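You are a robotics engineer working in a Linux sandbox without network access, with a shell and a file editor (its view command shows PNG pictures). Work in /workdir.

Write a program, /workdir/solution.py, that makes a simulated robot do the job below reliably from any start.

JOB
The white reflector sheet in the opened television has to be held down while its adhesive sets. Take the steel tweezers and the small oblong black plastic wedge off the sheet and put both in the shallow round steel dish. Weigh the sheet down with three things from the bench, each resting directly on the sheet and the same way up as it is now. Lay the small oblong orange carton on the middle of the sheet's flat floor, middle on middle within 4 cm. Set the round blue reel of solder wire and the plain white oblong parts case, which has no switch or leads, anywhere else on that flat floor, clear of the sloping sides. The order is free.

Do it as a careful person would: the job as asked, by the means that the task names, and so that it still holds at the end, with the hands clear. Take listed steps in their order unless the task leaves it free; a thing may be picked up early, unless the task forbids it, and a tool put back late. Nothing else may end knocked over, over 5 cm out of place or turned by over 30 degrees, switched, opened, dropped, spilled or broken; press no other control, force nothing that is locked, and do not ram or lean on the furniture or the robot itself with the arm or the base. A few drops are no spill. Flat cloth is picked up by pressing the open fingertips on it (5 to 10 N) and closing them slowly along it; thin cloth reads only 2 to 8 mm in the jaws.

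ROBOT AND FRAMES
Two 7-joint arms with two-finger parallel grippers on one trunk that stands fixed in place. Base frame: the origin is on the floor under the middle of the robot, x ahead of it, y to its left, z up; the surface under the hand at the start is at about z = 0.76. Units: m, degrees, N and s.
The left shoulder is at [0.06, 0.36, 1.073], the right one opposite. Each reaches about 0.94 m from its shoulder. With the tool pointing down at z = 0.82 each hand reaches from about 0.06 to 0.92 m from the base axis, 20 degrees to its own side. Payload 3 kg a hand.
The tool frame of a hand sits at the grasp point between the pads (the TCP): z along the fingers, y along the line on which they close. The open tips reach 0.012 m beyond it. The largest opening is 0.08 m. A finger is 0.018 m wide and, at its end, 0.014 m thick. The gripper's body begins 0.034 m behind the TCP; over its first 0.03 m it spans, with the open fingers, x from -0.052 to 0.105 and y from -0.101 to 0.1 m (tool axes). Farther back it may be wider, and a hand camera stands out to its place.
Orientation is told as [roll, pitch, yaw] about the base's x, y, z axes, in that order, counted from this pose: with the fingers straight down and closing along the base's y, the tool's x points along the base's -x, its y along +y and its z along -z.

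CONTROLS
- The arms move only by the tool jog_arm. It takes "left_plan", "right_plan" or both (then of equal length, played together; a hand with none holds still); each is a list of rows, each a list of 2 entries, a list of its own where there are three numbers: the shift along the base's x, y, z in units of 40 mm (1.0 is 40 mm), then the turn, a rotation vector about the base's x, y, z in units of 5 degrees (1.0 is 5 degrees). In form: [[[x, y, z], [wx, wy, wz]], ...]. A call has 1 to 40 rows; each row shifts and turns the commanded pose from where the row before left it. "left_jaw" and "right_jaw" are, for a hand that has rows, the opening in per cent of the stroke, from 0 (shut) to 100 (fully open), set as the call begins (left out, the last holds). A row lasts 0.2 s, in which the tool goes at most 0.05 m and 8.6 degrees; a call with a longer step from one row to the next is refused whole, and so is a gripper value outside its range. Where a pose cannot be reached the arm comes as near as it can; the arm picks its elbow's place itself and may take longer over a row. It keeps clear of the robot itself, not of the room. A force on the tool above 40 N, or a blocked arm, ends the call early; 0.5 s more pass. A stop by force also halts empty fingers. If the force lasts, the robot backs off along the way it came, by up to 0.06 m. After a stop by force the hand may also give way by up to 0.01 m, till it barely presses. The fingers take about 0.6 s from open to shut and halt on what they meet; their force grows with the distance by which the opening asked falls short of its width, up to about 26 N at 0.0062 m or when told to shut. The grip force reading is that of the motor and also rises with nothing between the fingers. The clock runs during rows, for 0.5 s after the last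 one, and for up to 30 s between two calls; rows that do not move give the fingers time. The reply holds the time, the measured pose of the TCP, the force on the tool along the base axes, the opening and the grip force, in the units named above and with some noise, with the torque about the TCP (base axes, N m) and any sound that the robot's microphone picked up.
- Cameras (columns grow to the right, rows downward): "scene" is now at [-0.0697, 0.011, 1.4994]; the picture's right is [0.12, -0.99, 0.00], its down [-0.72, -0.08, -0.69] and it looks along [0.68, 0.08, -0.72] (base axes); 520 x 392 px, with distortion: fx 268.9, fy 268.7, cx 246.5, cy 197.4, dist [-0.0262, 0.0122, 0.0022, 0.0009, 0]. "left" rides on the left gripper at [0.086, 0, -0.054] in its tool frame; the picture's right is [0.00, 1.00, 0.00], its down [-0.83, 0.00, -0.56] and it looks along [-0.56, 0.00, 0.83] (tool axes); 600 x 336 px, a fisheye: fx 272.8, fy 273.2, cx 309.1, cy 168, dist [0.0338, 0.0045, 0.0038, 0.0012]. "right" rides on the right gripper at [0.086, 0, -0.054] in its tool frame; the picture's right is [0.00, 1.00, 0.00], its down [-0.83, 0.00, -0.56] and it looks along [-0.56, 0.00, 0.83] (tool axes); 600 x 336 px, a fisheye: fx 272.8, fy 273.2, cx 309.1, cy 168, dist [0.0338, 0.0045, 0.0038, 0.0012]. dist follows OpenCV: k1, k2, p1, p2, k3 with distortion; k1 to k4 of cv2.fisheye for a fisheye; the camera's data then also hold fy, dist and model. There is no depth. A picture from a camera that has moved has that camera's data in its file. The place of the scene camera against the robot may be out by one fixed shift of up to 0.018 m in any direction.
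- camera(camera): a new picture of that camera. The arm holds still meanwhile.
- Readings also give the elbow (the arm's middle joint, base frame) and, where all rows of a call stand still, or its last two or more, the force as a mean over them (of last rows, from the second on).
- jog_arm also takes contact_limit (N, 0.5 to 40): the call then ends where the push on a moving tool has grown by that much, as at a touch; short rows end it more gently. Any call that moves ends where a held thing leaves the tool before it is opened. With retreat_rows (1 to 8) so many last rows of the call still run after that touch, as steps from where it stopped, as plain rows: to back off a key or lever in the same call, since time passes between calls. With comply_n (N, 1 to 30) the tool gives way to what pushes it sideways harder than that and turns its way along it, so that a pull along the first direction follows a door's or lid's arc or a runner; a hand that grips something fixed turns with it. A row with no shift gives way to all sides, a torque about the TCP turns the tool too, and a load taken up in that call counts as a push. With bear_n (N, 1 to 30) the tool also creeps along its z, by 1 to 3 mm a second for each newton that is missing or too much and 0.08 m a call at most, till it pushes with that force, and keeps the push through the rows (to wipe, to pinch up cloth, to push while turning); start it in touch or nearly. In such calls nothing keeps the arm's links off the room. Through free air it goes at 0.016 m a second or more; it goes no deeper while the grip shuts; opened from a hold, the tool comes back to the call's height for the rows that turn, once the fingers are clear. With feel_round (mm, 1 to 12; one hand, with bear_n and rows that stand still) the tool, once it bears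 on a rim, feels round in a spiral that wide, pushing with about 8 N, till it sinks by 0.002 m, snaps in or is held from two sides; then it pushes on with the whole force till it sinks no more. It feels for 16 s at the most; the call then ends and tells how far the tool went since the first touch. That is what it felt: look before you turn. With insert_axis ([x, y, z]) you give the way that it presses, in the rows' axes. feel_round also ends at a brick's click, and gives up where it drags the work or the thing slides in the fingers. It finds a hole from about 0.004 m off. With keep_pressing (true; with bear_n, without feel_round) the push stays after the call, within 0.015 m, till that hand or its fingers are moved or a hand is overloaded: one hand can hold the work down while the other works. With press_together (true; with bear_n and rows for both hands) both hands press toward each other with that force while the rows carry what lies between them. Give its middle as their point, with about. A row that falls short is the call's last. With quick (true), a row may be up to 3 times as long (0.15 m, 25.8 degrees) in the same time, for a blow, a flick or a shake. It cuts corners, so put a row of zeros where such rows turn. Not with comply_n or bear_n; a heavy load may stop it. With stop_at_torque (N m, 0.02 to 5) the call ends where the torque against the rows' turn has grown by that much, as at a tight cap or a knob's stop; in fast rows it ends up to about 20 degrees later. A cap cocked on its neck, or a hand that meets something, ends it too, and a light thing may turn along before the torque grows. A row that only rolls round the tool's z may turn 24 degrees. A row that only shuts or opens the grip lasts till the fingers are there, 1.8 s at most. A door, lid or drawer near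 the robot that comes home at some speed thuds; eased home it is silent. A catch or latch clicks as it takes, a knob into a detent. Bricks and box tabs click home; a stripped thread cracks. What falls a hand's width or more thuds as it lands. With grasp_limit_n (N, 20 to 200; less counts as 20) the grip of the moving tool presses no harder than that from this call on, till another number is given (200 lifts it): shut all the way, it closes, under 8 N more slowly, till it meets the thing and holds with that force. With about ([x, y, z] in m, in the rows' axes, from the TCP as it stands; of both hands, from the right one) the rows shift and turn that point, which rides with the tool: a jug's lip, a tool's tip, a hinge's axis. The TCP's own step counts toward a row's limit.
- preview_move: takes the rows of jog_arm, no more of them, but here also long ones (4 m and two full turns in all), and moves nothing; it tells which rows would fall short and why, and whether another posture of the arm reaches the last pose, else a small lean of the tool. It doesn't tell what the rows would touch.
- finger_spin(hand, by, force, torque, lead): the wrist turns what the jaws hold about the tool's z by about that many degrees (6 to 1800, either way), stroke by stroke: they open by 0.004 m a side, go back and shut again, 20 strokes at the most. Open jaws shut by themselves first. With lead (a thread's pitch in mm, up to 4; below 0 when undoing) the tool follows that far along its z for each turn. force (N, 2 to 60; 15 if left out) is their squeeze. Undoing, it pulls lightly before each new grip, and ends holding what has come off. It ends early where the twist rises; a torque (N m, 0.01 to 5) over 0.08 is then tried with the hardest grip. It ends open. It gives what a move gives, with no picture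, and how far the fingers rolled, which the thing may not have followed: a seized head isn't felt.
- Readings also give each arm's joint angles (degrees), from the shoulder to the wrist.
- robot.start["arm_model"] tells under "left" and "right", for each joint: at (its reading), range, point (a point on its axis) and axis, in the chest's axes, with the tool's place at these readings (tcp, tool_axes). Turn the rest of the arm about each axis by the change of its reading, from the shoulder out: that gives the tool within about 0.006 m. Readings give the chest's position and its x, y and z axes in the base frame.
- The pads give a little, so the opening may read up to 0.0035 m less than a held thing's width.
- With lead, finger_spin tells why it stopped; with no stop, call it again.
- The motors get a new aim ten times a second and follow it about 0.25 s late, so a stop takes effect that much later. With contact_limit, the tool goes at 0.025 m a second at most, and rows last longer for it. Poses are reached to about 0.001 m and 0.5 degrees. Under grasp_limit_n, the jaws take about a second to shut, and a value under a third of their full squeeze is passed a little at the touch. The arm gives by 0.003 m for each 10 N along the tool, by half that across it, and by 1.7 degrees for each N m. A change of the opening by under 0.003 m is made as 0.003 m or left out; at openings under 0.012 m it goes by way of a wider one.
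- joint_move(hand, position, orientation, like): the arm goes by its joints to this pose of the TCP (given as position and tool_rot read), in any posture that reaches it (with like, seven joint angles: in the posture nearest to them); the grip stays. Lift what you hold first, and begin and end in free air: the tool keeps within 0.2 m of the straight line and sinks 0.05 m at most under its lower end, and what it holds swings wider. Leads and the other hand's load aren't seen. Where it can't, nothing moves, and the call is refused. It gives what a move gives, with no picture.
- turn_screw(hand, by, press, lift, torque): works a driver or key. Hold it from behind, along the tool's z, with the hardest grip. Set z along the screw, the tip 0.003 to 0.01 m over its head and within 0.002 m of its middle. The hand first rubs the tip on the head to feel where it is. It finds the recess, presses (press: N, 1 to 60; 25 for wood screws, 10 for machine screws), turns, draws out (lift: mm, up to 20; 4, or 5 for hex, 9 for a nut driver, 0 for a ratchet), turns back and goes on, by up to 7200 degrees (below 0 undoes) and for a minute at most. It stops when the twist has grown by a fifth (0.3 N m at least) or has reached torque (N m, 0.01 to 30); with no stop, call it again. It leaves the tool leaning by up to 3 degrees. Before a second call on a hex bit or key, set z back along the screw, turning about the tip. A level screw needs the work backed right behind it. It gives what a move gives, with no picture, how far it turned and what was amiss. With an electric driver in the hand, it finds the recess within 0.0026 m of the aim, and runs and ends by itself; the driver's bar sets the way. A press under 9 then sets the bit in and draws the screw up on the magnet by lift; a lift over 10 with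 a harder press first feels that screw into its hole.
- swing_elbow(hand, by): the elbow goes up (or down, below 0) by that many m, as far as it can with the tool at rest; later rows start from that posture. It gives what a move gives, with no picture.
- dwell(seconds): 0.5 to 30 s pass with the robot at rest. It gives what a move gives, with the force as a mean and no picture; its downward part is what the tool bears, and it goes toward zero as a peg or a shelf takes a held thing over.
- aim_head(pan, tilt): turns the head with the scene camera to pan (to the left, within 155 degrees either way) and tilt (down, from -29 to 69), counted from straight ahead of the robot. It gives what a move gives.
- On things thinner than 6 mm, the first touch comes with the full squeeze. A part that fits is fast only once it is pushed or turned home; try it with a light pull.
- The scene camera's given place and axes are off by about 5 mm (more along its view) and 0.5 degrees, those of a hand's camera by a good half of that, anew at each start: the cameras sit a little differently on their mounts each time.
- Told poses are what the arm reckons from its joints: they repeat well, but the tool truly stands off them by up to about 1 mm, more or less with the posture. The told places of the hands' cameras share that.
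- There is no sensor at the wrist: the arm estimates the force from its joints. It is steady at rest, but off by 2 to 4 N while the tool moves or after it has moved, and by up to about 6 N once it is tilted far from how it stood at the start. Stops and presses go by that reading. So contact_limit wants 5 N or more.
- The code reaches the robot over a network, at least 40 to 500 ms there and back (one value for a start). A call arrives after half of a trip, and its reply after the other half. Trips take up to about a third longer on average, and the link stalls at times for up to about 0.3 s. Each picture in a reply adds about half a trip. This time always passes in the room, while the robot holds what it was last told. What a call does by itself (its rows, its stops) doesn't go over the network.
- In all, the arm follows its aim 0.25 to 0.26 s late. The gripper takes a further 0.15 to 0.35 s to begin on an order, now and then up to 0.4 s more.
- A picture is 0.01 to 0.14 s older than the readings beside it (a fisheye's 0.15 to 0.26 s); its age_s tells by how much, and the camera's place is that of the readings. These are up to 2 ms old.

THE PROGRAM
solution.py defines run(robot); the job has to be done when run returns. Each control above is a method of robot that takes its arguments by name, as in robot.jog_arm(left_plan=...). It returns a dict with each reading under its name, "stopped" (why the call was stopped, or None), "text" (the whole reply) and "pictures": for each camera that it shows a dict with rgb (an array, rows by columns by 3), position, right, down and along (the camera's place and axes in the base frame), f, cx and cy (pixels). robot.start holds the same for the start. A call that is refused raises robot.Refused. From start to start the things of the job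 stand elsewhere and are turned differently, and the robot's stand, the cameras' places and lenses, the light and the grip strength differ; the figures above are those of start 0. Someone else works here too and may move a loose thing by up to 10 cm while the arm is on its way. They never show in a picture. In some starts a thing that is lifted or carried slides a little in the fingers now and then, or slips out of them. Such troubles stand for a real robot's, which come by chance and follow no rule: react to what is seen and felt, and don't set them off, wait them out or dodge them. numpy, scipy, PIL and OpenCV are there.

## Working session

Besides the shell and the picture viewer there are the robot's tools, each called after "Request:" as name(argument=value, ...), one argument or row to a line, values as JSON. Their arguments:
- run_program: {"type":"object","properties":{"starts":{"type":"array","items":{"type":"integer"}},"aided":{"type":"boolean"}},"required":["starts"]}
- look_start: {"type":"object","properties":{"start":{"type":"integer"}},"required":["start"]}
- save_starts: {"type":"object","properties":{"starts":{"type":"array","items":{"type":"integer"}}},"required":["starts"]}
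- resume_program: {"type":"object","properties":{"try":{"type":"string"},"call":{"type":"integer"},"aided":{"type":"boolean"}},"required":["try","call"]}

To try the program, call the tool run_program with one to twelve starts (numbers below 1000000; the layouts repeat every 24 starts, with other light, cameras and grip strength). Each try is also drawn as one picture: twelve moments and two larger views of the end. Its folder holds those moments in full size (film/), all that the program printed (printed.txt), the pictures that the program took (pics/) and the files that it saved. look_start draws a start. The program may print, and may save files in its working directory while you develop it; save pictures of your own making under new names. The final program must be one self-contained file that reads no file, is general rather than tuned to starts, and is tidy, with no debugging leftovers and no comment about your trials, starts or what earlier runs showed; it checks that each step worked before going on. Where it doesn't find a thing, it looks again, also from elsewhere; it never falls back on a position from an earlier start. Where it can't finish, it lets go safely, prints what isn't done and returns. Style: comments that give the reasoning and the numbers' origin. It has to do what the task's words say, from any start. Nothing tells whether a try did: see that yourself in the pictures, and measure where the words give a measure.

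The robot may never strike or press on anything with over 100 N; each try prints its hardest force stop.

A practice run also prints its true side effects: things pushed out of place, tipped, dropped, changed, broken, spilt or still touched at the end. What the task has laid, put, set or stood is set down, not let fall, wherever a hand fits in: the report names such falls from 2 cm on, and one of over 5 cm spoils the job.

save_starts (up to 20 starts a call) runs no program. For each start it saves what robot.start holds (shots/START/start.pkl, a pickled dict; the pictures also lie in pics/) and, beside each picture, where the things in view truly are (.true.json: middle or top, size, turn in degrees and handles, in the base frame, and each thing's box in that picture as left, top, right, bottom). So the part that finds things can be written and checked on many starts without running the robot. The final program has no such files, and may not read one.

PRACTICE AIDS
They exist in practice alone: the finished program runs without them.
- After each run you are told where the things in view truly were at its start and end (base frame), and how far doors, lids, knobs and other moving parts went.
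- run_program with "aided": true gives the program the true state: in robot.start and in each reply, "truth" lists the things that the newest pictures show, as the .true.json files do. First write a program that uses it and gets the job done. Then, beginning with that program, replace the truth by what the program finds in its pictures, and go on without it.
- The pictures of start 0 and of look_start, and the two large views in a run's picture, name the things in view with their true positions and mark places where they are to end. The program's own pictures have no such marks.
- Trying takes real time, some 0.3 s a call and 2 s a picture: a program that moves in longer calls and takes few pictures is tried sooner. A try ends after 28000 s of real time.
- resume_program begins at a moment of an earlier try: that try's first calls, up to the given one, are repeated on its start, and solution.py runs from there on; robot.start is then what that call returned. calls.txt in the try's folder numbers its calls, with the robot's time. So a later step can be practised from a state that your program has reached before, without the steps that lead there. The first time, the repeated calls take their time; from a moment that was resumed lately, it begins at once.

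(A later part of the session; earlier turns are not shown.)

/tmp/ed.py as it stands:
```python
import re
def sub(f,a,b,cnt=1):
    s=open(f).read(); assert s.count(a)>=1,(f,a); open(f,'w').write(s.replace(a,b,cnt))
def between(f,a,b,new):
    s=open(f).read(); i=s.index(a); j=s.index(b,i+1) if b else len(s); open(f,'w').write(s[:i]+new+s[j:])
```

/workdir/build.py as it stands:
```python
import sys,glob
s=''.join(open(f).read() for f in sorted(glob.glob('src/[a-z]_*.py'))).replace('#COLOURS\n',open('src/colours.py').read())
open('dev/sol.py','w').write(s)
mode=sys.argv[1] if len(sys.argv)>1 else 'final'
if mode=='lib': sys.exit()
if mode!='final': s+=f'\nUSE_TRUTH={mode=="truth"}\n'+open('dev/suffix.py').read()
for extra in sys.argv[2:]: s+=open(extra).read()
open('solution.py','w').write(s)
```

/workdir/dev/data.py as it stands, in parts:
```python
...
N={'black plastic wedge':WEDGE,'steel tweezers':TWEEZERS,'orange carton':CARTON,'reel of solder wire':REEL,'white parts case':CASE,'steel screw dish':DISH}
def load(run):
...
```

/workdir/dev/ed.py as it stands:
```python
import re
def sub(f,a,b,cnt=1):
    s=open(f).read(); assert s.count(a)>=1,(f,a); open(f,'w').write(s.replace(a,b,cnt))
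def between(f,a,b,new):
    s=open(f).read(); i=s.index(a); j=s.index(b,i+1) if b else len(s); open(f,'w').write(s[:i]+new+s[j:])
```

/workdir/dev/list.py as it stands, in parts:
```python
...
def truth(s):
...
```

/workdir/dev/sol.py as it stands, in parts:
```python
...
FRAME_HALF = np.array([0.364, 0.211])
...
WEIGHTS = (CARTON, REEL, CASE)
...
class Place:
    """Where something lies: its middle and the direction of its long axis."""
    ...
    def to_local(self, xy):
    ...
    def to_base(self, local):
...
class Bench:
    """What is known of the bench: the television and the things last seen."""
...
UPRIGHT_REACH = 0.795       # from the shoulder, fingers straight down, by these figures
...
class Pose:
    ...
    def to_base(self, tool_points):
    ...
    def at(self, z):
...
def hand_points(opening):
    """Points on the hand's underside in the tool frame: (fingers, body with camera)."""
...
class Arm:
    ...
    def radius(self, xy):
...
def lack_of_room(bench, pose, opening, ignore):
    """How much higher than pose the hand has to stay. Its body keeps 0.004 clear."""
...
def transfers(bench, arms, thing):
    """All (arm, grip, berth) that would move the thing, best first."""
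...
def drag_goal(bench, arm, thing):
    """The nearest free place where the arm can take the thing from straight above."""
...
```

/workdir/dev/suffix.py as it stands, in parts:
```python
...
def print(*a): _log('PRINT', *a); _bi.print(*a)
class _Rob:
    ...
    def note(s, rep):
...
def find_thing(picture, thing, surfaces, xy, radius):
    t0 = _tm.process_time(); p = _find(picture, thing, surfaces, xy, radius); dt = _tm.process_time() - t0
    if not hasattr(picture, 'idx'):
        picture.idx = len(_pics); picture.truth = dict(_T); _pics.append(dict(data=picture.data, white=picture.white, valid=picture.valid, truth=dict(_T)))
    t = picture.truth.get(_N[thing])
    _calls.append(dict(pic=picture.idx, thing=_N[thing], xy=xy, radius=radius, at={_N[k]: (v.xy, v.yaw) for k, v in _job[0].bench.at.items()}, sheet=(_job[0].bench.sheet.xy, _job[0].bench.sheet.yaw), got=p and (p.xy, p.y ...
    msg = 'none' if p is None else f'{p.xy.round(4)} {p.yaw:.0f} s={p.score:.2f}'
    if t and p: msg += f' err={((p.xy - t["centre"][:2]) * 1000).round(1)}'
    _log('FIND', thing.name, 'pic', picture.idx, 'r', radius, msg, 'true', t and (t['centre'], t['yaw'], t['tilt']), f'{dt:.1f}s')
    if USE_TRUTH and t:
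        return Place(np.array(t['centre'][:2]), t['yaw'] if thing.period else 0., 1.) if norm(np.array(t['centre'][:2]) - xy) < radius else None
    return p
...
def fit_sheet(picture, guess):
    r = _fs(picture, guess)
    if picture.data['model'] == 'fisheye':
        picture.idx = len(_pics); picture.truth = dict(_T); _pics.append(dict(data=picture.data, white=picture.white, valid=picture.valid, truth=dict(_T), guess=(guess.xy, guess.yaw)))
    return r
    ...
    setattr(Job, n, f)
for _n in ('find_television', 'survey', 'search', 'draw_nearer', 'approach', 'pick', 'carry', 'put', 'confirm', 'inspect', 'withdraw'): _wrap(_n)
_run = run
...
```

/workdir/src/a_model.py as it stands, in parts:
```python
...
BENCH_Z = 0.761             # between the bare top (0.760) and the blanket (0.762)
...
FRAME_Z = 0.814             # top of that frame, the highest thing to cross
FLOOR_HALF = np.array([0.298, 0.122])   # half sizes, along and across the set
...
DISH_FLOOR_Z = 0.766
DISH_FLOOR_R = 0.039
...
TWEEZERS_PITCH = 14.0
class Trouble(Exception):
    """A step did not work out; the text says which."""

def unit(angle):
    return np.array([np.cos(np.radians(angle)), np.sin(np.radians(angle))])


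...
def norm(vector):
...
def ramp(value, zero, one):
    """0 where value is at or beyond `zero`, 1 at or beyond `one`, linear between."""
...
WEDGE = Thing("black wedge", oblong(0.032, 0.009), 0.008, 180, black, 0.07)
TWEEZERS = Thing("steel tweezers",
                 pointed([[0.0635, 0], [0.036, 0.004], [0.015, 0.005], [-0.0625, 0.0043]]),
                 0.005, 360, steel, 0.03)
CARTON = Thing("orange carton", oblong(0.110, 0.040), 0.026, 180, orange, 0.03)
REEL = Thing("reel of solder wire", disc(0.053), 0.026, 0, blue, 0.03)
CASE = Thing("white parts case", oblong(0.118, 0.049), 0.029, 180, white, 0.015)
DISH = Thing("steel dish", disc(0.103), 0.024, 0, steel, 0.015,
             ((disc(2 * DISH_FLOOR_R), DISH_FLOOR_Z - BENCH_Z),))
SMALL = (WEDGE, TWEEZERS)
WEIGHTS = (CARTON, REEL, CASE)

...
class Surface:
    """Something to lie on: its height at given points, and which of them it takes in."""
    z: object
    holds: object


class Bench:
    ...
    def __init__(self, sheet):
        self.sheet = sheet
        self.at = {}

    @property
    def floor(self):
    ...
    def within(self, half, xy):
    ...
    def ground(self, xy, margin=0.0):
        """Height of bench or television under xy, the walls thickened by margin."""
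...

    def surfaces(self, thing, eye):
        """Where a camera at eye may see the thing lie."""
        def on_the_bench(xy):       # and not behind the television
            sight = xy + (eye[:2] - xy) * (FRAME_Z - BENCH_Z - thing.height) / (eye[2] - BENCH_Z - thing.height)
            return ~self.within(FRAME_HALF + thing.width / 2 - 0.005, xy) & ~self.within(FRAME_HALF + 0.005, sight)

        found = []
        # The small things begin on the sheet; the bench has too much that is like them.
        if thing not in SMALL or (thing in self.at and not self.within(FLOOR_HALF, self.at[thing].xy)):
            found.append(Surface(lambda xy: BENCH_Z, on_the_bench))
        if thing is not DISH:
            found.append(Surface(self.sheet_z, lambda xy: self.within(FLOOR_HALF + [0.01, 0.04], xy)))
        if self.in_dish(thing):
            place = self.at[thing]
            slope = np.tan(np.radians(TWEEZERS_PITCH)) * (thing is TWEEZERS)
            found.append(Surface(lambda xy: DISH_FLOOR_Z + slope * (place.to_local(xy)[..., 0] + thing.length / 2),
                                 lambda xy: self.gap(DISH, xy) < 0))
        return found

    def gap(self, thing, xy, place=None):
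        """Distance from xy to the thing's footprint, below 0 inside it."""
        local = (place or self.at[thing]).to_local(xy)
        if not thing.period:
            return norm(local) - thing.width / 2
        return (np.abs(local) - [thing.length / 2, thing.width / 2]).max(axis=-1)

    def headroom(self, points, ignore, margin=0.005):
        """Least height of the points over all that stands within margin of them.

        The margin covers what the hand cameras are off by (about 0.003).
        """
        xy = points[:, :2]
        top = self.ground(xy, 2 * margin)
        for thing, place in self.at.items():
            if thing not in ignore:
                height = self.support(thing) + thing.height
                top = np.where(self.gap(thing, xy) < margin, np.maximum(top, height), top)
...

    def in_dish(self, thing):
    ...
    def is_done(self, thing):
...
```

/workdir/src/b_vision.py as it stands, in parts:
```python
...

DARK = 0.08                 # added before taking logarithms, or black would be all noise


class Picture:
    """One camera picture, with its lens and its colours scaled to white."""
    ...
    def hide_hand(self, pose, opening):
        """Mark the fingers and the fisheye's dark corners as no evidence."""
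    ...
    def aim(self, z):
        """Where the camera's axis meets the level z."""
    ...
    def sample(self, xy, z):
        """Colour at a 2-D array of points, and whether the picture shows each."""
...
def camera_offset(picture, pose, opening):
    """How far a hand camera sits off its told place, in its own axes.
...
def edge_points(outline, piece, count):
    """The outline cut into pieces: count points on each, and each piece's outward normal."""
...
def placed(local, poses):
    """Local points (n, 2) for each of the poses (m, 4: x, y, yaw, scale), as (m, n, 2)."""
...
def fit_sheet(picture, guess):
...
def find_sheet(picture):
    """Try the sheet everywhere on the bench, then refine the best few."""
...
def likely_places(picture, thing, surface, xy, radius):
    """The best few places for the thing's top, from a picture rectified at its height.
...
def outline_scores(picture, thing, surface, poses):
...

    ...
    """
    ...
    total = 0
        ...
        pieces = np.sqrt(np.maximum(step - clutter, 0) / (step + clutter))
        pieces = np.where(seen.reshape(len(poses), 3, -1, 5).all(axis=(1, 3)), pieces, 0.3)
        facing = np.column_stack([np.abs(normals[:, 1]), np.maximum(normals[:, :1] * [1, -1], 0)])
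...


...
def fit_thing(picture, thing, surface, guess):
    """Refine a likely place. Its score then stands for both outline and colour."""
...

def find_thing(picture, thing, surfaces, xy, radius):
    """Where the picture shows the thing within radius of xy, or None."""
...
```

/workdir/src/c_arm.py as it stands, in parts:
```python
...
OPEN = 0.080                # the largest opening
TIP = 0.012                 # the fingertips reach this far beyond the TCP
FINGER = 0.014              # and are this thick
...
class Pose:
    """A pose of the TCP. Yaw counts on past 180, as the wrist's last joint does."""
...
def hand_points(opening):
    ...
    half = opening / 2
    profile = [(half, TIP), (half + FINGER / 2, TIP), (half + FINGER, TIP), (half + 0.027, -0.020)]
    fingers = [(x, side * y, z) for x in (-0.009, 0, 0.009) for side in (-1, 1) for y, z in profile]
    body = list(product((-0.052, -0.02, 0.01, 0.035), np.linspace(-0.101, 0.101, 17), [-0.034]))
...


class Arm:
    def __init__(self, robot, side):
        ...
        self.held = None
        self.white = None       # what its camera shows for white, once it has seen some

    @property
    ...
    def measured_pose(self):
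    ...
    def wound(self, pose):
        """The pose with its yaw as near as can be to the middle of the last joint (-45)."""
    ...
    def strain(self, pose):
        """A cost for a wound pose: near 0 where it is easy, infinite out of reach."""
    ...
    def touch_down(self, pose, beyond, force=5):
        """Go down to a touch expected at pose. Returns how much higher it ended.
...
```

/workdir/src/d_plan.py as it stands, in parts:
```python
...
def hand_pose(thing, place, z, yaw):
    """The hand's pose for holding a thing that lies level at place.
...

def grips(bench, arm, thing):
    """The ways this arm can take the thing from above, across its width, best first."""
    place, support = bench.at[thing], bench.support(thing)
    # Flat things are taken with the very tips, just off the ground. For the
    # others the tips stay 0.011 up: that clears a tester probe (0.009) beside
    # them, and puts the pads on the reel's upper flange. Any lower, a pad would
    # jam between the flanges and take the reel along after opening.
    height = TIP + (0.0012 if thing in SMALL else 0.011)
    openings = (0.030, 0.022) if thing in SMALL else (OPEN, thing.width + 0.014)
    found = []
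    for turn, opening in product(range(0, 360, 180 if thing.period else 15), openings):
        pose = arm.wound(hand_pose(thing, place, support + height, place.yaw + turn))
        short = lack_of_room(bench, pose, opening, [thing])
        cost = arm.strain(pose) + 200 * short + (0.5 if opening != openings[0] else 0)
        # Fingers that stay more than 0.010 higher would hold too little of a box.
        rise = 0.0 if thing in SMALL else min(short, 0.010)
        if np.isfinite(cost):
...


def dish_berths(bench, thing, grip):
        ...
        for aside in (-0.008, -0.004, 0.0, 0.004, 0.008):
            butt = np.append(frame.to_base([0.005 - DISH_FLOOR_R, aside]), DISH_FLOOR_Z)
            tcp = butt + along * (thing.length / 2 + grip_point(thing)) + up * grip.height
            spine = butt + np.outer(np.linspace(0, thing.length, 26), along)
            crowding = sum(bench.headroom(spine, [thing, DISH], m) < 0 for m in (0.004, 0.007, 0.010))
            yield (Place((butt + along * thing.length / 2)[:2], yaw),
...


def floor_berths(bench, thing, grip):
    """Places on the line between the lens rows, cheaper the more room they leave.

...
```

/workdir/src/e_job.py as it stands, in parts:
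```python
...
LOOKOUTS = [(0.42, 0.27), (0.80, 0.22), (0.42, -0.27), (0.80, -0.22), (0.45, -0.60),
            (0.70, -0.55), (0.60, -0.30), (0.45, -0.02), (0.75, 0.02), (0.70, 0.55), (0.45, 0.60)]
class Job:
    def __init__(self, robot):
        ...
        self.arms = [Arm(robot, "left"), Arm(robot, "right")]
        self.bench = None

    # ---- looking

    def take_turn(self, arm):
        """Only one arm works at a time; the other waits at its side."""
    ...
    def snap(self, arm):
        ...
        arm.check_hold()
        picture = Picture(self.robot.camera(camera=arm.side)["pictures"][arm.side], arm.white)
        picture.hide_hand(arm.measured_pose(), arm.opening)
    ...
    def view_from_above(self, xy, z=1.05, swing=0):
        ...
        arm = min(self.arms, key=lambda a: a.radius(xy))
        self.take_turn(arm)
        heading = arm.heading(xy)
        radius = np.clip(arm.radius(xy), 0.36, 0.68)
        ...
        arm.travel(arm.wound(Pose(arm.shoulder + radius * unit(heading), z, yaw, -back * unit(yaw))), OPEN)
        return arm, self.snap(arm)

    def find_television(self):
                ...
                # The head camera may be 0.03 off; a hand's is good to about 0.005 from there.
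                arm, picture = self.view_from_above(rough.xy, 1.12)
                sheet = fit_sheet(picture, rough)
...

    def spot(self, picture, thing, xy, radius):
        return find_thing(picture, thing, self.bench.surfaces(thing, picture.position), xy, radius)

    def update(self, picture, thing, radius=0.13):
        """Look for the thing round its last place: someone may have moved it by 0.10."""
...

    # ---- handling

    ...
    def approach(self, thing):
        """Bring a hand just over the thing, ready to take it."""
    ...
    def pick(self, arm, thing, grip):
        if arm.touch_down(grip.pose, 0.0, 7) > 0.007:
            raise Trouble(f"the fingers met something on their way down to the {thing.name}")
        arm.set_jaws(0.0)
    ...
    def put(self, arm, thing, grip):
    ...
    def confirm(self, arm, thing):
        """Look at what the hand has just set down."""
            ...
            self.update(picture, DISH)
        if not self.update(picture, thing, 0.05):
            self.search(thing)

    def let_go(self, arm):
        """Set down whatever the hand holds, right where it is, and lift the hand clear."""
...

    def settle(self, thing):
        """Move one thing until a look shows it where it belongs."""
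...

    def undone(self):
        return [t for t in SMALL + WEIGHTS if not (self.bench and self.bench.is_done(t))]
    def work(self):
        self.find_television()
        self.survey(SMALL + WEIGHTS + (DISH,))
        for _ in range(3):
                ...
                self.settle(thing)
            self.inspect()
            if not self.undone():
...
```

View /tmp/m.png

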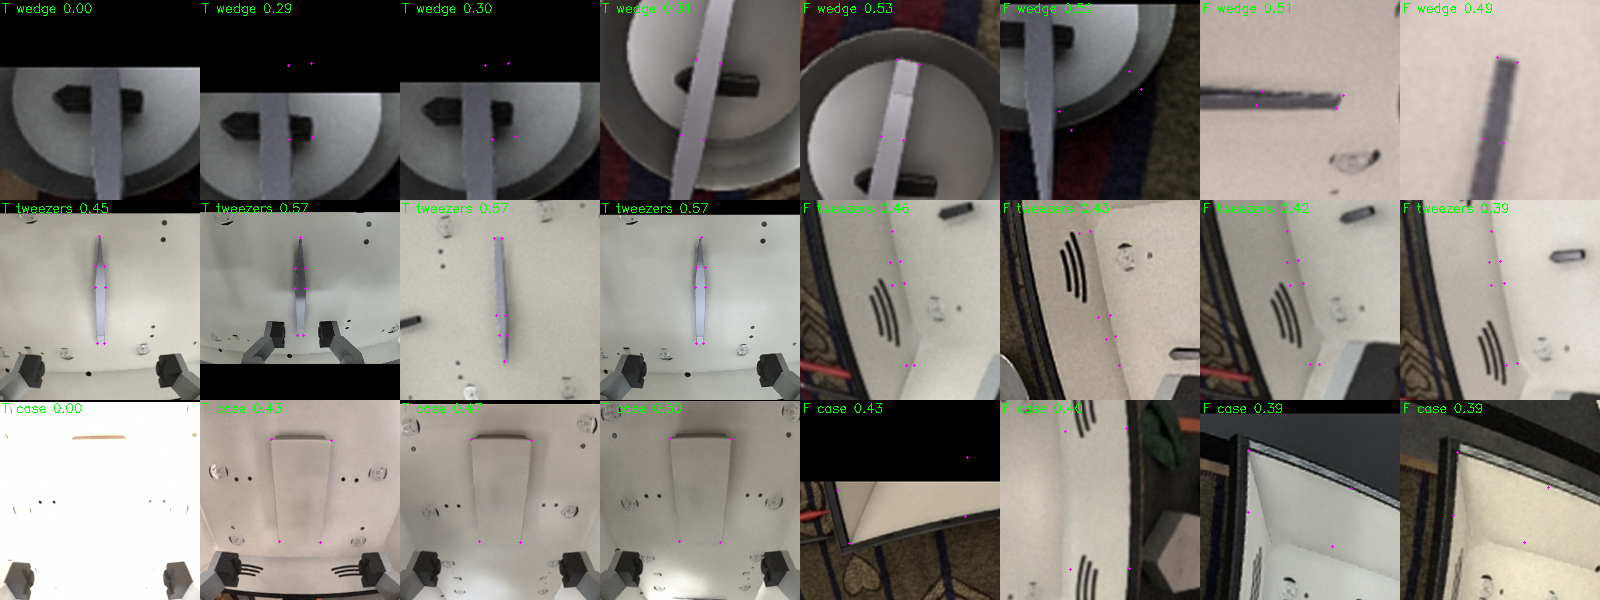

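```bash
cd /workdir && cat > dev/t_grip.py <<'E'
import pickle,time
from data import *
from list import truth
np.set_printoptions(precision=3,suppress=True)
class R: pass
for s in range(24):
    r=R(); r.start=pickle.load(open(f'shots/{s}/start.pkl','rb')); T=truth(s)
    for k,v in (truth(s+24) if s<16 else {}).items(): T.setdefault(k,v)
    b=Bench(Place(np.array(T['opened television']['centre'][:2]),-90))
    for n,t in N.items():
        if n in T: b.at[t]=Place(np.array(T[n]['centre'][:2]),T[n]['yaw'])
    A=[Arm(r,'left'),Arm(r,'right')]; out=[]
    for t in WEIGHTS:
        if t not in b.at: out.append('?'); continue
        tag=''
        if min(a.radius(b.at[t].xy) for a in A)>UPRIGHT_REACH:
            b.at[t].xy=drag_goal(b,min(A,key=lambda a:a.radius(b.at[t].xy)),t); tag='D'
        w=transfers(b,A,t)
        if not w: out.append('NONE'); continue
        a,g,be=w[0]; sh=lack_of_room(b,g.pose,g.opening,[t])
        F=g.pose.to_base(hand_points(g.opening)[0]); near=[]
        for n,o in T.items():
            if n in N or 'centre' not in o or any(k in n for k in ('television','blanket','sheet','sprung')) and 'foot' not in n: continue
            d=(np.abs(Place(np.array(o['centre'][:2]),o['yaw']).to_local(F[:,:2]))-np.array(o['size'][:2])/2).max(1).min()
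            if d<.01: near.append(f"{n[:14]} {d:.3f} top{o['foot_top_z'][1]}")
        fr=(np.abs(b.sheet.to_local(b.at[t].xy))-FRAME_HALF).max()
        out.append(f"{tag}{a.side[0]} w{g.opening:.3f} h{g.height:.3f} sh{sh:.3f} c{g.cost:.1f}+{be.cost:.1f} fr{fr:.3f} {near or ''}")
    print(s,' | '.join(out))
E
python3 dev/t_grip.py
```

```text
Traceback (most recent call last):
  File "/workdir/dev/t_grip.py", line 24, in <module>
    d=(np.abs(Place(np.array(o['centre'][:2]),o['yaw']).to_local(F[:,:2]))-np.array(o['size'][:2])/2).max(1).min()
                                              ~^^^^^^^
KeyError: 'yaw'
```

```bash
cd /workdir && sed -i "s/o\['yaw'\]/o.get('yaw',0)/; s/top{o\['foot_top_z'\]\[1\]}/top{o.get('foot_top_z')}/" dev/t_grip.py && python3 dev/t_grip.py
```

```text
Traceback (most recent call last):
  File "/workdir/dev/t_grip.py", line 24, in <module>
    d=(np.abs(Place(np.array(o['centre'][:2]),o.get('yaw',0)).to_local(F[:,:2]))-np.array(o['size'][:2])/2).max(1).min()
                                                                                          ~^^^^^^^^
KeyError: 'size'
```

```bash
cd /workdir && sed -i "s/or 'centre' not in o/or 'centre' not in o or 'size' not in o/" dev/t_grip.py && python3 dev/t_grip.py
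```

```text
0 Dl w0.080 h0.023 sh0.000 c0.7+0.1 fr0.200  | l w0.080 h0.023 sh0.000 c0.3+0.5 fr0.278  | l w0.080 h0.023 sh0.000 c0.1+0.3 fr0.157 
1 l w0.080 h0.023 sh0.000 c0.0+0.2 fr0.105  | l w0.080 h0.023 sh0.000 c0.0+0.3 fr0.246  | l w0.080 h0.023 sh0.000 c0.1+0.3 fr0.122 
2 r w0.080 h0.023 sh0.000 c0.2+0.2 fr0.091  | l w0.080 h0.023 sh0.000 c0.8+0.5 fr0.287  | l w0.080 h0.023 sh0.000 c0.5+0.4 fr0.173 
3 Dr w0.080 h0.023 sh0.000 c0.6+0.1 fr0.206  | r w0.080 h0.023 sh0.000 c0.0+0.2 fr0.242  | r w0.080 h0.023 sh0.000 c1.1+0.1 fr0.161 
4 Dl w0.080 h0.023 sh0.000 c0.7+0.2 fr0.169  | l w0.080 h0.023 sh0.000 c0.1+0.4 fr0.253  | l w0.080 h0.023 sh0.000 c0.0+0.2 fr0.086 
5 r w0.080 h0.023 sh0.000 c1.0+0.2 fr0.189  | r w0.080 h0.023 sh0.000 c0.0+1.2 fr0.283  | l w0.063 h0.033 sh0.000 c2.6+0.4 fr0.058 
6 r w0.080 h0.023 sh0.000 c0.5+0.1 fr0.129  | l w0.080 h0.023 sh0.000 c0.1+0.4 fr0.235  | l w0.080 h0.023 sh0.000 c0.2+0.4 fr0.185 
7 Dl w0.080 h0.023 sh0.000 c0.8+0.2 fr0.081  | l w0.080 h0.023 sh0.000 c0.2+0.4 fr0.288  | l w0.080 h0.023 sh0.000 c0.0+0.2 fr0.160 
8 l w0.080 h0.023 sh0.000 c0.1+0.3 fr0.161  | l w0.080 h0.023 sh0.000 c0.1+0.3 fr0.267  | l w0.080 h0.023 sh0.000 c0.0+0.2 fr0.076 
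9 Dl w0.080 h0.023 sh0.000 c0.6+0.1 fr0.155  | l w0.080 h0.023 sh0.000 c0.1+0.3 fr0.282  | l w0.080 h0.023 sh0.000 c0.0+0.2 fr0.147 
10 l w0.080 h0.023 sh0.000 c0.1+0.3 fr0.153  | l w0.080 h0.023 sh0.000 c0.0+0.2 fr0.239  | l w0.080 h0.023 sh0.000 c0.1+0.3 fr0.138 
11 Dl w0.080 h0.023 sh0.000 c0.6+0.1 fr0.133  | l w0.080 h0.023 sh0.000 c0.1+0.4 fr0.262 ['white diffuser -0.006 top[0.76, 0.761]'] | l w0.080 h0.023 sh0.000 c0.1+0.3 fr0.090 
12 r w0.054 h0.033 sh0.000 c2.5+0.1 fr0.054  | l w0.080 h0.023 sh0.000 c0.1+0.3 fr0.271  | l w0.080 h0.023 sh0.000 c0.0+0.3 fr0.154 
13 Dr w0.080 h0.023 sh0.000 c0.8+0.2 fr0.123  | l w0.080 h0.023 sh0.000 c0.7+0.5 fr0.264  | l w0.080 h0.023 sh0.000 c0.1+0.3 fr0.148 
14 l w0.080 h0.023 sh0.000 c0.0+0.2 fr0.113  | l w0.080 h0.023 sh0.000 c0.1+0.4 fr0.264  | l w0.080 h0.023 sh0.000 c0.1+0.2 fr0.164 
15 Dl w0.080 h0.023 sh0.000 c0.7+0.2 fr0.126  | l w0.080 h0.023 sh0.000 c0.1+0.4 fr0.288 ['white diffuser -0.032 top[0.76, 0.761]'] | l w0.080 h0.023 sh0.000 c0.0+0.2 fr0.143 
16 l w0.080 h0.023 sh0.000 c0.9+0.2 fr0.212  | l w0.080 h0.023 sh0.000 c0.1+0.4 fr0.265  | l w0.080 h0.023 sh0.000 c0.1+0.3 fr0.155 
17 l w0.080 h0.023 sh0.000 c0.9+0.2 fr0.121  | r w0.080 h0.023 sh0.000 c0.0+1.6 fr0.272  | l w0.063 h0.023 sh0.000 c0.6+0.3 fr0.068 
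18 r w0.080 h0.023 sh0.000 c0.0+0.0 fr0.090  | l w0.080 h0.023 sh0.000 c0.6+0.5 fr0.240  | l w0.080 h0.023 sh0.000 c0.1+0.3 fr0.097 
19 Dr w0.080 h0.023 sh0.000 c0.7+0.1 fr0.141  | l w0.080 h0.023 sh0.000 c0.2+0.4 fr0.280 ['white diffuser -0.019 top[0.76, 0.761]'] | l w0.080 h0.023 sh0.000 c0.1+0.3 fr0.078 
20 Dl w0.080 h0.023 sh0.000 c0.6+0.1 fr0.165  | l w0.080 h0.023 sh0.000 c0.2+0.5 fr0.233  | l w0.080 h0.023 sh0.000 c0.0+0.3 fr0.113 
21 Dl w0.080 h0.023 sh0.000 c0.7+0.1 fr0.169  | l w0.080 h0.023 sh0.000 c0.3+0.5 fr0.241  | l w0.063 h0.023 sh0.000 c0.5+0.2 fr0.107 
22 Dl w0.080 h0.023 sh0.000 c0.6+0.1 fr0.153  | l w0.080 h0.023 sh0.000 c0.1+0.4 fr0.270  | l w0.080 h0.023 sh0.000 c0.0+0.3 fr0.125 
23 Dl w0.080 h0.023 sh0.000 c0.7+0.1 fr0.171  | l w0.080 h0.023 sh0.000 c0.4+0.5 fr0.268  | l w0.080 h0.023 sh0.000 c0.1+0.3 fr0.182 
```

```bash
cd /workdir && cat > /tmp/e.py <<'E'
import sys; sys.path.insert(0,'dev')
from ed import *
f='src/a_model.py'
sub(f,'''    z: object
    holds: object
''','''    z: object
    holds: object
    trust: float = 1.0      # what a find on it counts for
''')
between(f,'    def surfaces(self','    def gap(self','''    def surfaces(self, thing, eye):
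        """Where a camera at eye may see the thing lie."""
        def free(xy, but=None):     # or a part of the tweezers would pass for the wedge
            return np.all([self.gap(other, xy) > 0.002 for other in self.at if other not in (thing, but)], axis=0)

        def on_the_bench(xy):       # and not behind the television
            sight = xy + (eye[:2] - xy) * (FRAME_Z - BENCH_Z - thing.height) / (eye[2] - BENCH_Z - thing.height)
            return (free(xy) & ~self.within(FRAME_HALF + thing.width / 2 - 0.005, xy)
                    & ~self.within(FRAME_HALF + 0.005, sight))

        found = []
        if thing not in SMALL:
            found.append(Surface(lambda xy: BENCH_Z, on_the_bench))
        elif thing in self.at and not self.within(FLOOR_HALF, self.at[thing].xy):
            # Only once it has left the sheet: the blanket's stripes and the leads are much like it.
            found.append(Surface(lambda xy: BENCH_Z, on_the_bench, 0.7))
        if thing is not DISH:
            # The crease round the floor has the look of tweezers.
            half = FLOOR_HALF + (-0.015 if thing is TWEEZERS else np.array([0.01, 0.03]))
            found.append(Surface(self.sheet_z, lambda xy: free(xy) & self.within(half, xy)))
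        if self.in_dish(thing):
            place = self.at[thing]
            slope = np.tan(np.radians(TWEEZERS_PITCH)) * (thing is TWEEZERS)
            found.append(Surface(lambda xy: DISH_FLOOR_Z + slope * (place.to_local(xy)[..., 0] + thing.length / 2),
                                 lambda xy: free(xy, DISH) & (self.gap(DISH, xy) < 0)))
        return found

''')
sub('src/b_vision.py',"pieces, 0.3)","pieces, 0.2)")
E
python3 /tmp/e.py; python3 build.py lib; cat > /tmp/a.py <<'E'
import sys; sys.path.insert(0,'/workdir/dev')
from data import *
np.set_printoptions(precision=2,suppress=True,linewidth=200)
for run in open('dev/runs.txt').read().split()[:8]:
    P,C=load('runs/'+run); o={WEDGE:[],TWEEZERS:[]}
    for c in C:
        if c['thing'].endswith('dish') and c['pic']<10:
            q=P[c['pic']]; b=Bench(Place(*c['sheet'])); b.at={N[k]:Place(np.array(v['centre'][:2]),v['yaw']) for k,v in q.truth.items() if k in N}
            if DISH not in b.at: continue
            for th in SMALL:
                b.at[th]=b.at[DISH]; p=find_thing(q,th,b.surfaces(th,q.position)[:1],b.at[DISH].xy,.2); o[th].append(max([f.score for f in q.fits],default=0))
    print(run,np.array(o[WEDGE]),np.array(o[TWEEZERS]))
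E
python3 /tmp/a.py
```

```text
007_start2 [0.7  0.53 0.   0.62 0.   0.29 0.31 0.53] [0.79 0.61 0.   0.6  0.   0.33 0.36 0.36]
007_start11 [0.82 0.62 0.66 0.7  0.55 0.63 0.63 0.62] [0.74 0.69 0.55 0.55 0.53 0.39 0.45 0.51]
008_start0 [0.58 0.63 0.71 0.5  0.63 0.63] [0.64 0.55 0.6  0.41 0.44 0.47]
008_start3 [0.71 0.61 0.55 0.62 0.53 0.55] [0.77 0.76 0.62 0.55 0.4  0.54]
008_start7 [0.73 0.67 0.7  0.66 0.63 0.64] [0.65 0.67 0.59 0.57 0.52 0.5 ]
008_start11 [0.74 0.62 0.63 0.56 0.53 0.62] [0.63 0.65 0.68 0.47 0.43 0.49]
008_start12 [0.72 0.64 0.67 0.   0.59 0.6 ] [0.76 0.52 0.4  0.   0.34 0.34]
008_start15 [0.7  0.68 0.58 0.57 0.59 0.61] [0.67 0.65 0.3  0.42 0.37 0.36]
```

```bash
cd /workdir && cat > /tmp/e.py <<'E'
import sys; sys.path.insert(0,'dev')
from ed import *
f='src/a_model.py'
sub(f,'''    trust: float = 1.0      # what a find on it counts for
''','''    earlier: tuple = ()     # pictures of it without the thing
''')
sub(f,'''            # Only once it has left the sheet: the blanket's stripes and the leads are much like it.
            found.append(Surface(lambda xy: BENCH_Z, on_the_bench, 0.7))''','''            # It gets there only by slipping. The blanket's stripes are much like it, but were there before.
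            found.append(Surface(lambda xy: BENCH_Z, on_the_bench, self.first_views))''')
sub(f,'''        self.at = {}
''','''        self.at = {}
        self.first_views = ()
''')
sub(f,'''        top = self.ground(xy, 2 * margin)''','''        top = self.ground(xy, margin)''')
sub(f,'''        The margin covers what the hand cameras are off by (about 0.003).''','''        The margin covers what a hand camera's wide view is off by (up to 0.005).''')
f='src/b_vision.py'
between(f,'def find_thing',None,'''def was_there(earlier, picture, thing, place):
    """Whether an earlier picture of the bench shows the same contrast at that place.

    It may lie 0.008 off there, as a flat pattern was taken for a raised thing.
    """
    rim, normals = edge_points(thing.outline, 0.003, 1)

    def contrast(view, shifts):
        poses = np.array([[*(place.xy + shift), place.yaw, 1] for shift in shifts])
        inside, outside = (np.log(view.sample(placed(ring, poses), BENCH_Z + thing.height)[0] + DARK).mean(axis=1)
                           for ring in (0.5 * rim[:, 0], rim[:, 0] + 0.003 * normals))
        return inside - outside

    now = contrast(picture, [0])
    then = contrast(earlier, product(np.linspace(-0.008, 0.008, 9), repeat=2))
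    return bool((norm(then - now) < 0.4 * norm(now)).any())


def find_thing(picture, thing, surfaces, xy, radius):
    """Where the picture shows the thing within radius of xy, or None."""
    found = []
    picture.fits = [] #DEV
    for surface in surfaces:
        for guess in likely_places(picture, thing, surface, xy, radius):
            place = fit_thing(picture, thing, surface, guess)
            if not any(was_there(view, picture, thing, place) for view in surface.earlier): picture.fits.append(place) #DEV
            if place.score > FAIR and not any(was_there(view, picture, thing, place) for view in surface.earlier):
                found.append(place)
    return max(found, key=lambda place: place.score, default=None)
''')
sub(f,'''be all noise
''','''be all noise
# A thing in plain view scores 0.6 to 0.9; its look-alikes on the bench stay under 0.5.
FAIR, SURE = 0.4, 0.52
''')
f='src/c_arm.py'
sub(f,'''    profile = [(half, TIP), (half + FINGER / 2, TIP), (half + FINGER, TIP), (half + 0.027, -0.020)]
''','''    # A finger thickens to 0.027 toward its root.
    profile = [(half, TIP), (half + FINGER / 2, TIP), *np.linspace((half + FINGER, TIP), (half + 0.027, -0.024), 10)]
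''')
sub(f,'''        self.white = None       # what its camera shows for white, once it has seen some
''','''        self.white = self.offset = None     # of its camera, from the first picture
''')
f='src/d_plan.py'
sub(f,'''def grips(bench, arm, thing):
    """The ways this arm can take the thing from above, across its width, best first."""''','''def grips(bench, arm, thing):
    """The ways this arm can take the thing from above, across its width, best first.

    A wide opening forgives more. A narrow one needs less room, and comes first
    once the fingers have met something there that was not seen.
    """''')
between(f,'''    # others the tips stay 0.011 up''','''        # Fingers that stay more''','''    # others the tips stay 0.011 up: that clears a tester probe (0.009) beside
    # them, and puts the pads on the reel's upper flange.
    height = TIP + (0.0012 if thing in SMALL else 0.011)
    openings = [0.030, 0.020] if thing in SMALL else [OPEN, thing.width + 0.018, thing.width + 0.010]
    if any(norm(place.xy - xy) < 0.02 for xy in bench.cramped):
        openings.reverse()
    found = []
    for turn, opening in product(range(0, 360, 180 if thing.period else 15), openings):
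        pose = arm.wound(hand_pose(thing, place, support + height, place.yaw + turn))
        short = lack_of_room(bench, pose, opening, [thing])
        cost = arm.strain(pose) + 200 * short + 0.4 * openings.index(opening)
''')
sub('src/a_model.py','''        self.first_views = ()
''','''        self.first_views = ()   # pictures from before anything was moved
        self.cramped = []       # places where the open fingers did not get down
''')
sub(f,'''            butt = np.append(frame.to_base([0.005 - DISH_FLOOR_R, aside]), DISH_FLOOR_Z)''','''            butt = np.append(frame.to_base([0.003 - DISH_FLOOR_R, aside]), DISH_FLOOR_Z)''')
between(f,'''            crowding = sum(''','''def floor_berths''','''            room = bench.gap(WEDGE, spine[:, :2]).min() if WEDGE in bench.at else np.inf
            yield (Place((butt + along * thing.length / 2)[:2], yaw),
                   Pose(tcp[:2], tcp[2], yaw + grip.turn, TWEEZERS_PITCH * unit(yaw)),
                   3 * float(ramp(room, 0.012, 0.003)) + 30 * abs(aside))


''')
f='src/e_job.py'
between(f,'''        picture = Picture(self.robot.camera(camera=arm.side)''','''        self.take_turn(arm)
        heading''','''        data = self.robot.camera(camera=arm.side)["pictures"][arm.side]
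        if arm.white is None:
            first = Picture(data)
            arm.white, arm.offset = first.white, camera_offset(first, arm.measured_pose(), arm.opening)
        picture = Picture(data, arm.white, arm.offset)
        picture.hide_hand(arm.measured_pose(), arm.opening)
        return picture

    def view_from_above(self, xy, z=1.05, swing=0, arm=None):
        """A wide picture of the bench round xy, as a rule by the hand on that side."""
        arm = arm or min(self.arms, key=lambda a: a.radius(xy))
''')
sub(f,"        return arm, self.snap(arm)\n","        return self.snap(arm)\n")
between(f,'''                arm, picture = self.view_from_above(rough.xy, 1.12)''','''    def spot(''','''                sheet = fit_sheet(self.view_from_above(rough.xy, 1.12), rough)
                if sheet:
                    self.bench = Bench(sheet)
                    return
        raise Trouble("the television was not found")

    def survey(self, things):
        """Look over the bench and keep, for each thing, the place that fits best."""
        best, pictures = {}, []
        for xy in LOOKOUTS:
            if len(pictures) >= 4 and all(thing in best and best[thing].score > SURE for thing in things):
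                break
            pictures.append(self.view_from_above(np.array(xy)))
            for thing in things:
                place = self.spot(pictures[-1], thing, pictures[-1].aim(BENCH_Z), 0.40)
                if place and (thing not in best or place.score > best[thing].score):
                    best[thing] = place
        self.bench.at.update(best)
        return tuple(pictures)

''')
between(f,'''    def update(self, picture''','''    # ---- handling''','''    def note(self, thing, place):
        bench = self.bench
        if thing is DISH:       # what lies in the dish goes along with it
            for small in filter(bench.in_dish, SMALL):
                bench.at[small].xy = bench.at[small].xy + place.xy - bench.at[DISH].xy
        bench.at[thing] = place

    def update(self, picture, thing, radius=0.13):
        """Look for the thing round its last place: someone may have moved it by 0.10.

        A fair likeness will do where the thing is expected; elsewhere it has to be sure.
        """
        xy = self.bench.at[thing].xy
        place = self.spot(picture, thing, xy, radius)
        if place and place.score < SURE and norm(place.xy - xy) > 0.02:
            place = self.spot(picture, thing, xy, 0.02)
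        if place:
            self.note(thing, place)
        return place is not None

    def look_around(self, thing):
        """Look at the thing's last place from several sides, and with the other camera too."""
        xy = self.bench.at[thing].xy
        near, far = sorted(self.arms, key=lambda a: a.radius(xy))
        views = [(0.93, 0, near), (0.91, -60, near), (0.97, 50, near)]
        if far.radius(xy) < 0.85:
            views.append((0.93, 0, far))
        finds = []
        for view in views:
            place = self.spot(self.view_from_above(xy, *view), thing, xy, 0.20)
            if place and (place.score > SURE or any(norm(place.xy - other) < 0.01 for other in finds + [xy])):
                self.note(thing, place)
                return True
            finds += [place.xy] if place else []
        return False

    def search(self, thing):
        """Find a thing again: round its last place, then all over the bench."""
        if thing in self.bench.at and self.look_around(thing):
            return
        self.bench.at.pop(thing, None)
        self.survey([thing])
        if thing not in self.bench.at:
            raise Lost(f"the {thing.name} was not found")

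    def still_there(self, arm, thing):
        """Look from where the hand is. False if the thing has left its place; it is then found anew."""
        before = self.bench.at[thing]
        if self.update(self.snap(arm), thing):
            return norm(self.bench.at[thing].xy - before.xy) < 0.02
        # Glare can hide from here what a look from elsewhere has just shown to be in place.
        if before is self.seen_from_elsewhere:
            return True
        self.search(thing)
        if norm(self.bench.at[thing].xy - before.xy) < 0.02:
            self.seen_from_elsewhere = self.bench.at[thing]
        return False

''')
sub(f,'''        self.bench = None
''','''        self.bench = None
        self.seen_from_elsewhere = None
''')
sub('src/a_model.py','''def unit(angle):''','''class Lost(Trouble):
    """A thing is in none of the pictures; looking once more would show the same."""


def unit(angle):''')
sub(f,'''        if arm.touch_down(grip.pose, 0.0, 7) > 0.007:
''','''        self.seen_from_elsewhere = None
        if arm.touch_down(grip.pose, 0.0, 7) > 0.007:
            self.bench.cramped.append(grip.pose.xy)
''')
between(f,'''        if not self.update(picture, thing, 0.05):
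            self.search(thing)
''','''    def let_go''','''        self.check(picture, thing)

    def check(self, picture, thing):
        # White on white, the case can be lost on an overexposed camera. What was
        # felt to stand, and is seen nowhere else, stays where it was put.
        if not (self.update(picture, thing, 0.05) or self.look_around(thing)):
            print(f"Note: no picture shows the {thing.name} just now.")

''')
between(f,'''    def settle(self''','''    def undone''','''    def transfer(self, thing):
        if thing in SMALL and DISH not in self.bench.at:
            self.search(DISH)
        arm, grip = self.approach(thing)
        try:
            self.pick(arm, thing, grip)
            self.put(arm, thing, grip)
        except Slipped as slip:
            print(f"Note: {slip}.")
            self.bench.at[thing] = Place(slip.xy)
            self.search(thing)
        else:
            self.confirm(arm, thing)

    def settle(self, thing):
        """Move one thing until a look shows it where it belongs."""
        for _ in range(4):
            if self.bench.is_done(thing):
                return
            try:
                self.transfer(thing)
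            except (Trouble, self.robot.Refused) as trouble:
                print(f"Note: {trouble}.")
                for arm in self.arms:
                    self.let_go(arm)
                if isinstance(trouble, Lost):
                    return

    def inspect(self):
        """Look at the work once more: later steps, or someone else, may have shifted it.

        The wedge is left out: the dish's wall keeps it in, and the tweezers may cover it.
        """
        for group in ((DISH, TWEEZERS), (REEL,), (CARTON,), (CASE,)):
            known = [thing for thing in group if thing in self.bench.at]
            if known:
                picture = self.view_from_above(self.bench.at[known[0]].xy, 0.90)
                for thing in known:
                    self.check(picture, thing)

''')
between(f,'''        self.survey(SMALL + WEIGHTS + (DISH,))''','''            self.inspect()''','''        self.bench.first_views = self.survey(SMALL + WEIGHTS + (DISH,))
        for _ in range(2):
            # The sheet is cleared first, so that no weight comes to lie on a small thing.
            for thing in SMALL + WEIGHTS:
                self.settle(thing)
''')
sub('src/a_model.py','WEIGHTS = (CARTON, REEL, CASE)','WEIGHTS = (CARTON, CASE, REEL)      # the heavy reel last: by then the sheet cannot be pushed aside')
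sub('dev/suffix.py',"dict(data=picture.data, white=picture.white, valid=picture.valid, truth=dict(_T)))","dict(data=picture.data, white=picture.white, valid=picture.valid, truth=dict(_T), offset=picture.axes @ (picture.position - picture.data['position']), side='', time=_now[0]))")
sub('dev/suffix.py',"truth=dict(_T), guess=","truth=dict(_T), offset=picture.axes @ (picture.position - picture.data['position']), side='', time=_now[0], guess=")
sub('dev/suffix.py',"'survey', 'search',","'survey', 'search', 'look_around',")
sub('build.py',"if mode!='final':","if mode=='final': s=''.join(l for l in s.splitlines(True) if '#DEV' not in l)\nif mode!='final':")
E
python3 /tmp/e.py; python3 build.py log; python3 dev/t_grip.py | grep -v 'w0.080.*w0.080.*w0.080'; python3 dev/t_drag.py; cat dev/t_sheet.py
```

```text
5 r w0.080 h0.023 sh0.000 c1.0+0.2 fr0.189  | l w0.059 h0.033 sh0.004 c3.7+0.4 fr0.058  | r w0.080 h0.023 sh0.000 c0.0+1.2 fr0.283 
8 l w0.080 h0.023 sh0.000 c0.1+0.3 fr0.161  | l w0.067 h0.023 sh0.000 c0.4+0.2 fr0.076  | l w0.080 h0.023 sh0.000 c0.1+0.3 fr0.267 
12 r w0.050 h0.033 sh0.004 c3.6+0.1 fr0.054  | l w0.080 h0.023 sh0.000 c0.0+0.3 fr0.154  | l w0.080 h0.023 sh0.000 c0.1+0.3 fr0.271 
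17 l w0.080 h0.023 sh0.000 c0.9+0.2 fr0.121  | l w0.067 h0.023 sh0.000 c0.5+0.3 fr0.068  | r w0.080 h0.023 sh0.000 c0.0+1.6 fr0.272 
21 Dl w0.080 h0.023 sh0.000 c0.7+0.1 fr0.169  | l w0.067 h0.023 sh0.000 c0.4+0.2 fr0.107  | l w0.080 h0.023 sh0.000 c0.3+0.5 fr0.241 
0 left [0.908 0.144] r 0.875 rel 113 ('w 0.032 lean 22->4', array([0., 0.]), array([-0.094,  0.024])) 0.0s
3 right [ 0.92  -0.193] r 0.876 rel 25 ('w 0.064 lean 16->4', array([0., 0.]), array([-0.102, -0.02 ])) 0.0s
4 left [0.88  0.311] r 0.821 rel 61 ('w 0.032 lean 4->4', array([0., 0.]), array([-0.05 ,  0.003])) 0.0s
7 left [0.827 0.013] r 0.842 rel 50 ('w 0.048 lean 7->4', array([0., 0.]), array([-0.046,  0.065])) 0.0s
7 right [0.827 0.013] r 0.853 rel 0 ('w 0.048 lean 7->4', array([0.012, 0.   ]), array([-0.053, -0.078])) 0.0s
9 left [0.909 0.194] r 0.865 rel 115 ('w 0.032 lean 18->4', array([0., 0.]), array([-0.091,  0.018])) 0.0s
11 left [0.918 0.084] r 0.901 rel 92 ('w 0.032 lean 31->4', array([0., 0.]), array([-0.121,  0.039])) 0.0s
13 left [ 0.831 -0.071] r 0.883 rel 17 ('w 0.072 lean 6->4', array([-0.035, -0.   ]), array([-0.096,  0.054])) 0.0s
13 right [ 0.831 -0.071] r 0.823 rel 147 ('w 0.064 lean 4->4', array([0., 0.]), array([-0.047, -0.018])) 0.0s
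15 left [0.848 0.071] r 0.839 rel 169 ('w 0.064 lean 4->4', array([ 0., -0.]), array([-0.061,  0.022])) 0.0s
15 right [0.848 0.071] r 0.898 rel 120 ('w 0.040 lean 26->4', array([0., 0.]), array([-0.108, -0.059])) 0.0s
19 left [0.779 0.   ] r 0.804 rel 128 ('w 0.040 lean 4->4', array([-0.,  0.]), array([-0.027,  0.013])) 0.0s
19 right [0.779 0.   ] r 0.804 rel 75 ('w 0.032 lean 4->4', array([-0.,  0.]), array([-0.027, -0.013])) 0.0s
20 left [0.91  0.252] r 0.857 rel 106 ('w 0.032 lean 15->4', array([0., 0.]), array([-0.083,  0.01 ])) 0.0s
21 left [0.89  0.307] r 0.832 rel 69 ('w 0.032 lean 7->4', array([0., 0.]), array([-0.059,  0.004])) 0.0s
22 left [0.787 0.036] r 0.796 rel 98 ('w 0.032 lean 4->4', array([0., 0.]), array([-0.023,  0.01 ])) 0.0s
22 right [0.787 0.036] r 0.828 rel 45 ('w 0.048 lean 4->4', array([-0., -0.]), array([-0.048, -0.026])) 0.0s
23 left [0.912 0.395] r 0.853 rel 78 ('w 0.032 lean 13->4', array([0., 0.]), array([-0.078, -0.003])) 0.0s
from data import *
from mont import mont
ims=[]
for run in sorted(glob.glob('runs/*')):
    try: P,C=load(run); raw=pickle.load(open(run+'/finds.pkl','rb'))['pics']
    except FileNotFoundError: continue
    for q,r in zip(P,raw):
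        if 'guess' not in r: continue
        t=np.array(q.truth['backlight pan of the television']['top'][:2])+[.005,0]
        f=fit_sheet(q,Place(*r['guess']))
        print(run,'guess',((r['guess'][0]-t)*1000).round(),f and (((f.xy-t)*1000).round(),round(f.yaw,1),round(f.score,2)))
        im=show(q,run); S=Thing('',edge_points(oblong(*2*SHEET_HALF),.02,1)[0][:,0],0,0,0)
        draw(im,q,S,Place(t,90),SHEET_EDGE_Z,(0,0,255))
        if f: draw(im,q,S,f,SHEET_EDGE_Z,(255,255,0))
        ims.append(im)
mont(ims[:6],'/tmp/m.png',3,1)
```

```bash
cd /workdir && sed -i "s/\[:,0\],0,0,0)/[:,0],0,0,0,0)/" dev/t_sheet.py && python3 dev/t_sheet.py; cat > dev/t_scene.py <<'E'
from data import *
from list import truth
o=[]
for s in range(40):
    st=pickle.load(open(f'shots/{s}/start.pkl','rb')); f=find_sheet(Picture(st['pictures']['scene'])); t=truth(s)['opened television']['centre'][:2]
    o.append((s,f and (int(norm(f.xy-t)*1000),round(f.yaw),round(f.score,2))))
print(o)
E
python3 dev/t_scene.py
```

```text
runs/008_start0 guess [-4.  2.] (array([-4., -2.]), 90.1, 0.74)
runs/008_start11 guess [-1.  8.] (array([ 0., -3.]), 90.1, 0.7)
runs/008_start12 guess [-9. -5.] (array([-3., -0.]), 89.6, 0.71)
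runs/008_start15 guess [-9.  8.] (array([-2., -3.]), 89.9, 0.72)
runs/008_start3 guess [-3.  6.] (array([-3., -1.]), 89.8, 0.64)
runs/008_start7 guess [-6. -6.] (array([-1., -0.]), 89.8, 0.72)
[(0, (4, 90, 0.7)), (1, (12, 91, 0.62)), (2, (18, 90, 0.69)), (3, (7, 90, 0.74)), (4, (4, 90, 0.62)), (5, (12, 89, 0.79)), (6, (2, 89, 0.7)), (7, (4, 89, 0.8)), (8, (12, 90, 0.64)), (9, (10, 91, 0.7)), (10, (7, 90, 0.73)), (11, (11, 90, 0.73)), (12, (13, 90, 0.7)), (13, (7, 90, 0.71)), (14, (12, 90, 0.68)), (15, (16, 90, 0.71)), (16, (4, 90, 0.65)), (17, (2, 90, 0.76)), (18, (11, 90, 0.66)), (19, (1, 90, 0.67)), (20, (6, 90, 0.66)), (21, (6, 90, 0.77)), (22, (16, 90, 0.71)), (23, (8, 90, 0.74)), (24, (14, 90, 0.73)), (25, (13, 90, 0.68)), (26, (5, 90, 0.71)), (27, (10, 90, 0.82)), (28, (12, 90, 0.74)), (29, (13, 90, 0.73)), (30, (9, 89, 0.66)), (31, (13, 90, 0.76)), (32, (20, 90, 0.68)), (33, (14, 90, 0.79)), (34, (16, 90, 0.73)), (35, (8, 90, 0.72)), (36, (2, 91, 0.59)), (37, (8, 89, 0.84)), (38, (6, 90, 0.69)), (39, (8, 89, 0.77))]
```

```bash
cd /workdir
python3 build.py log
```

```text
(no output)
```

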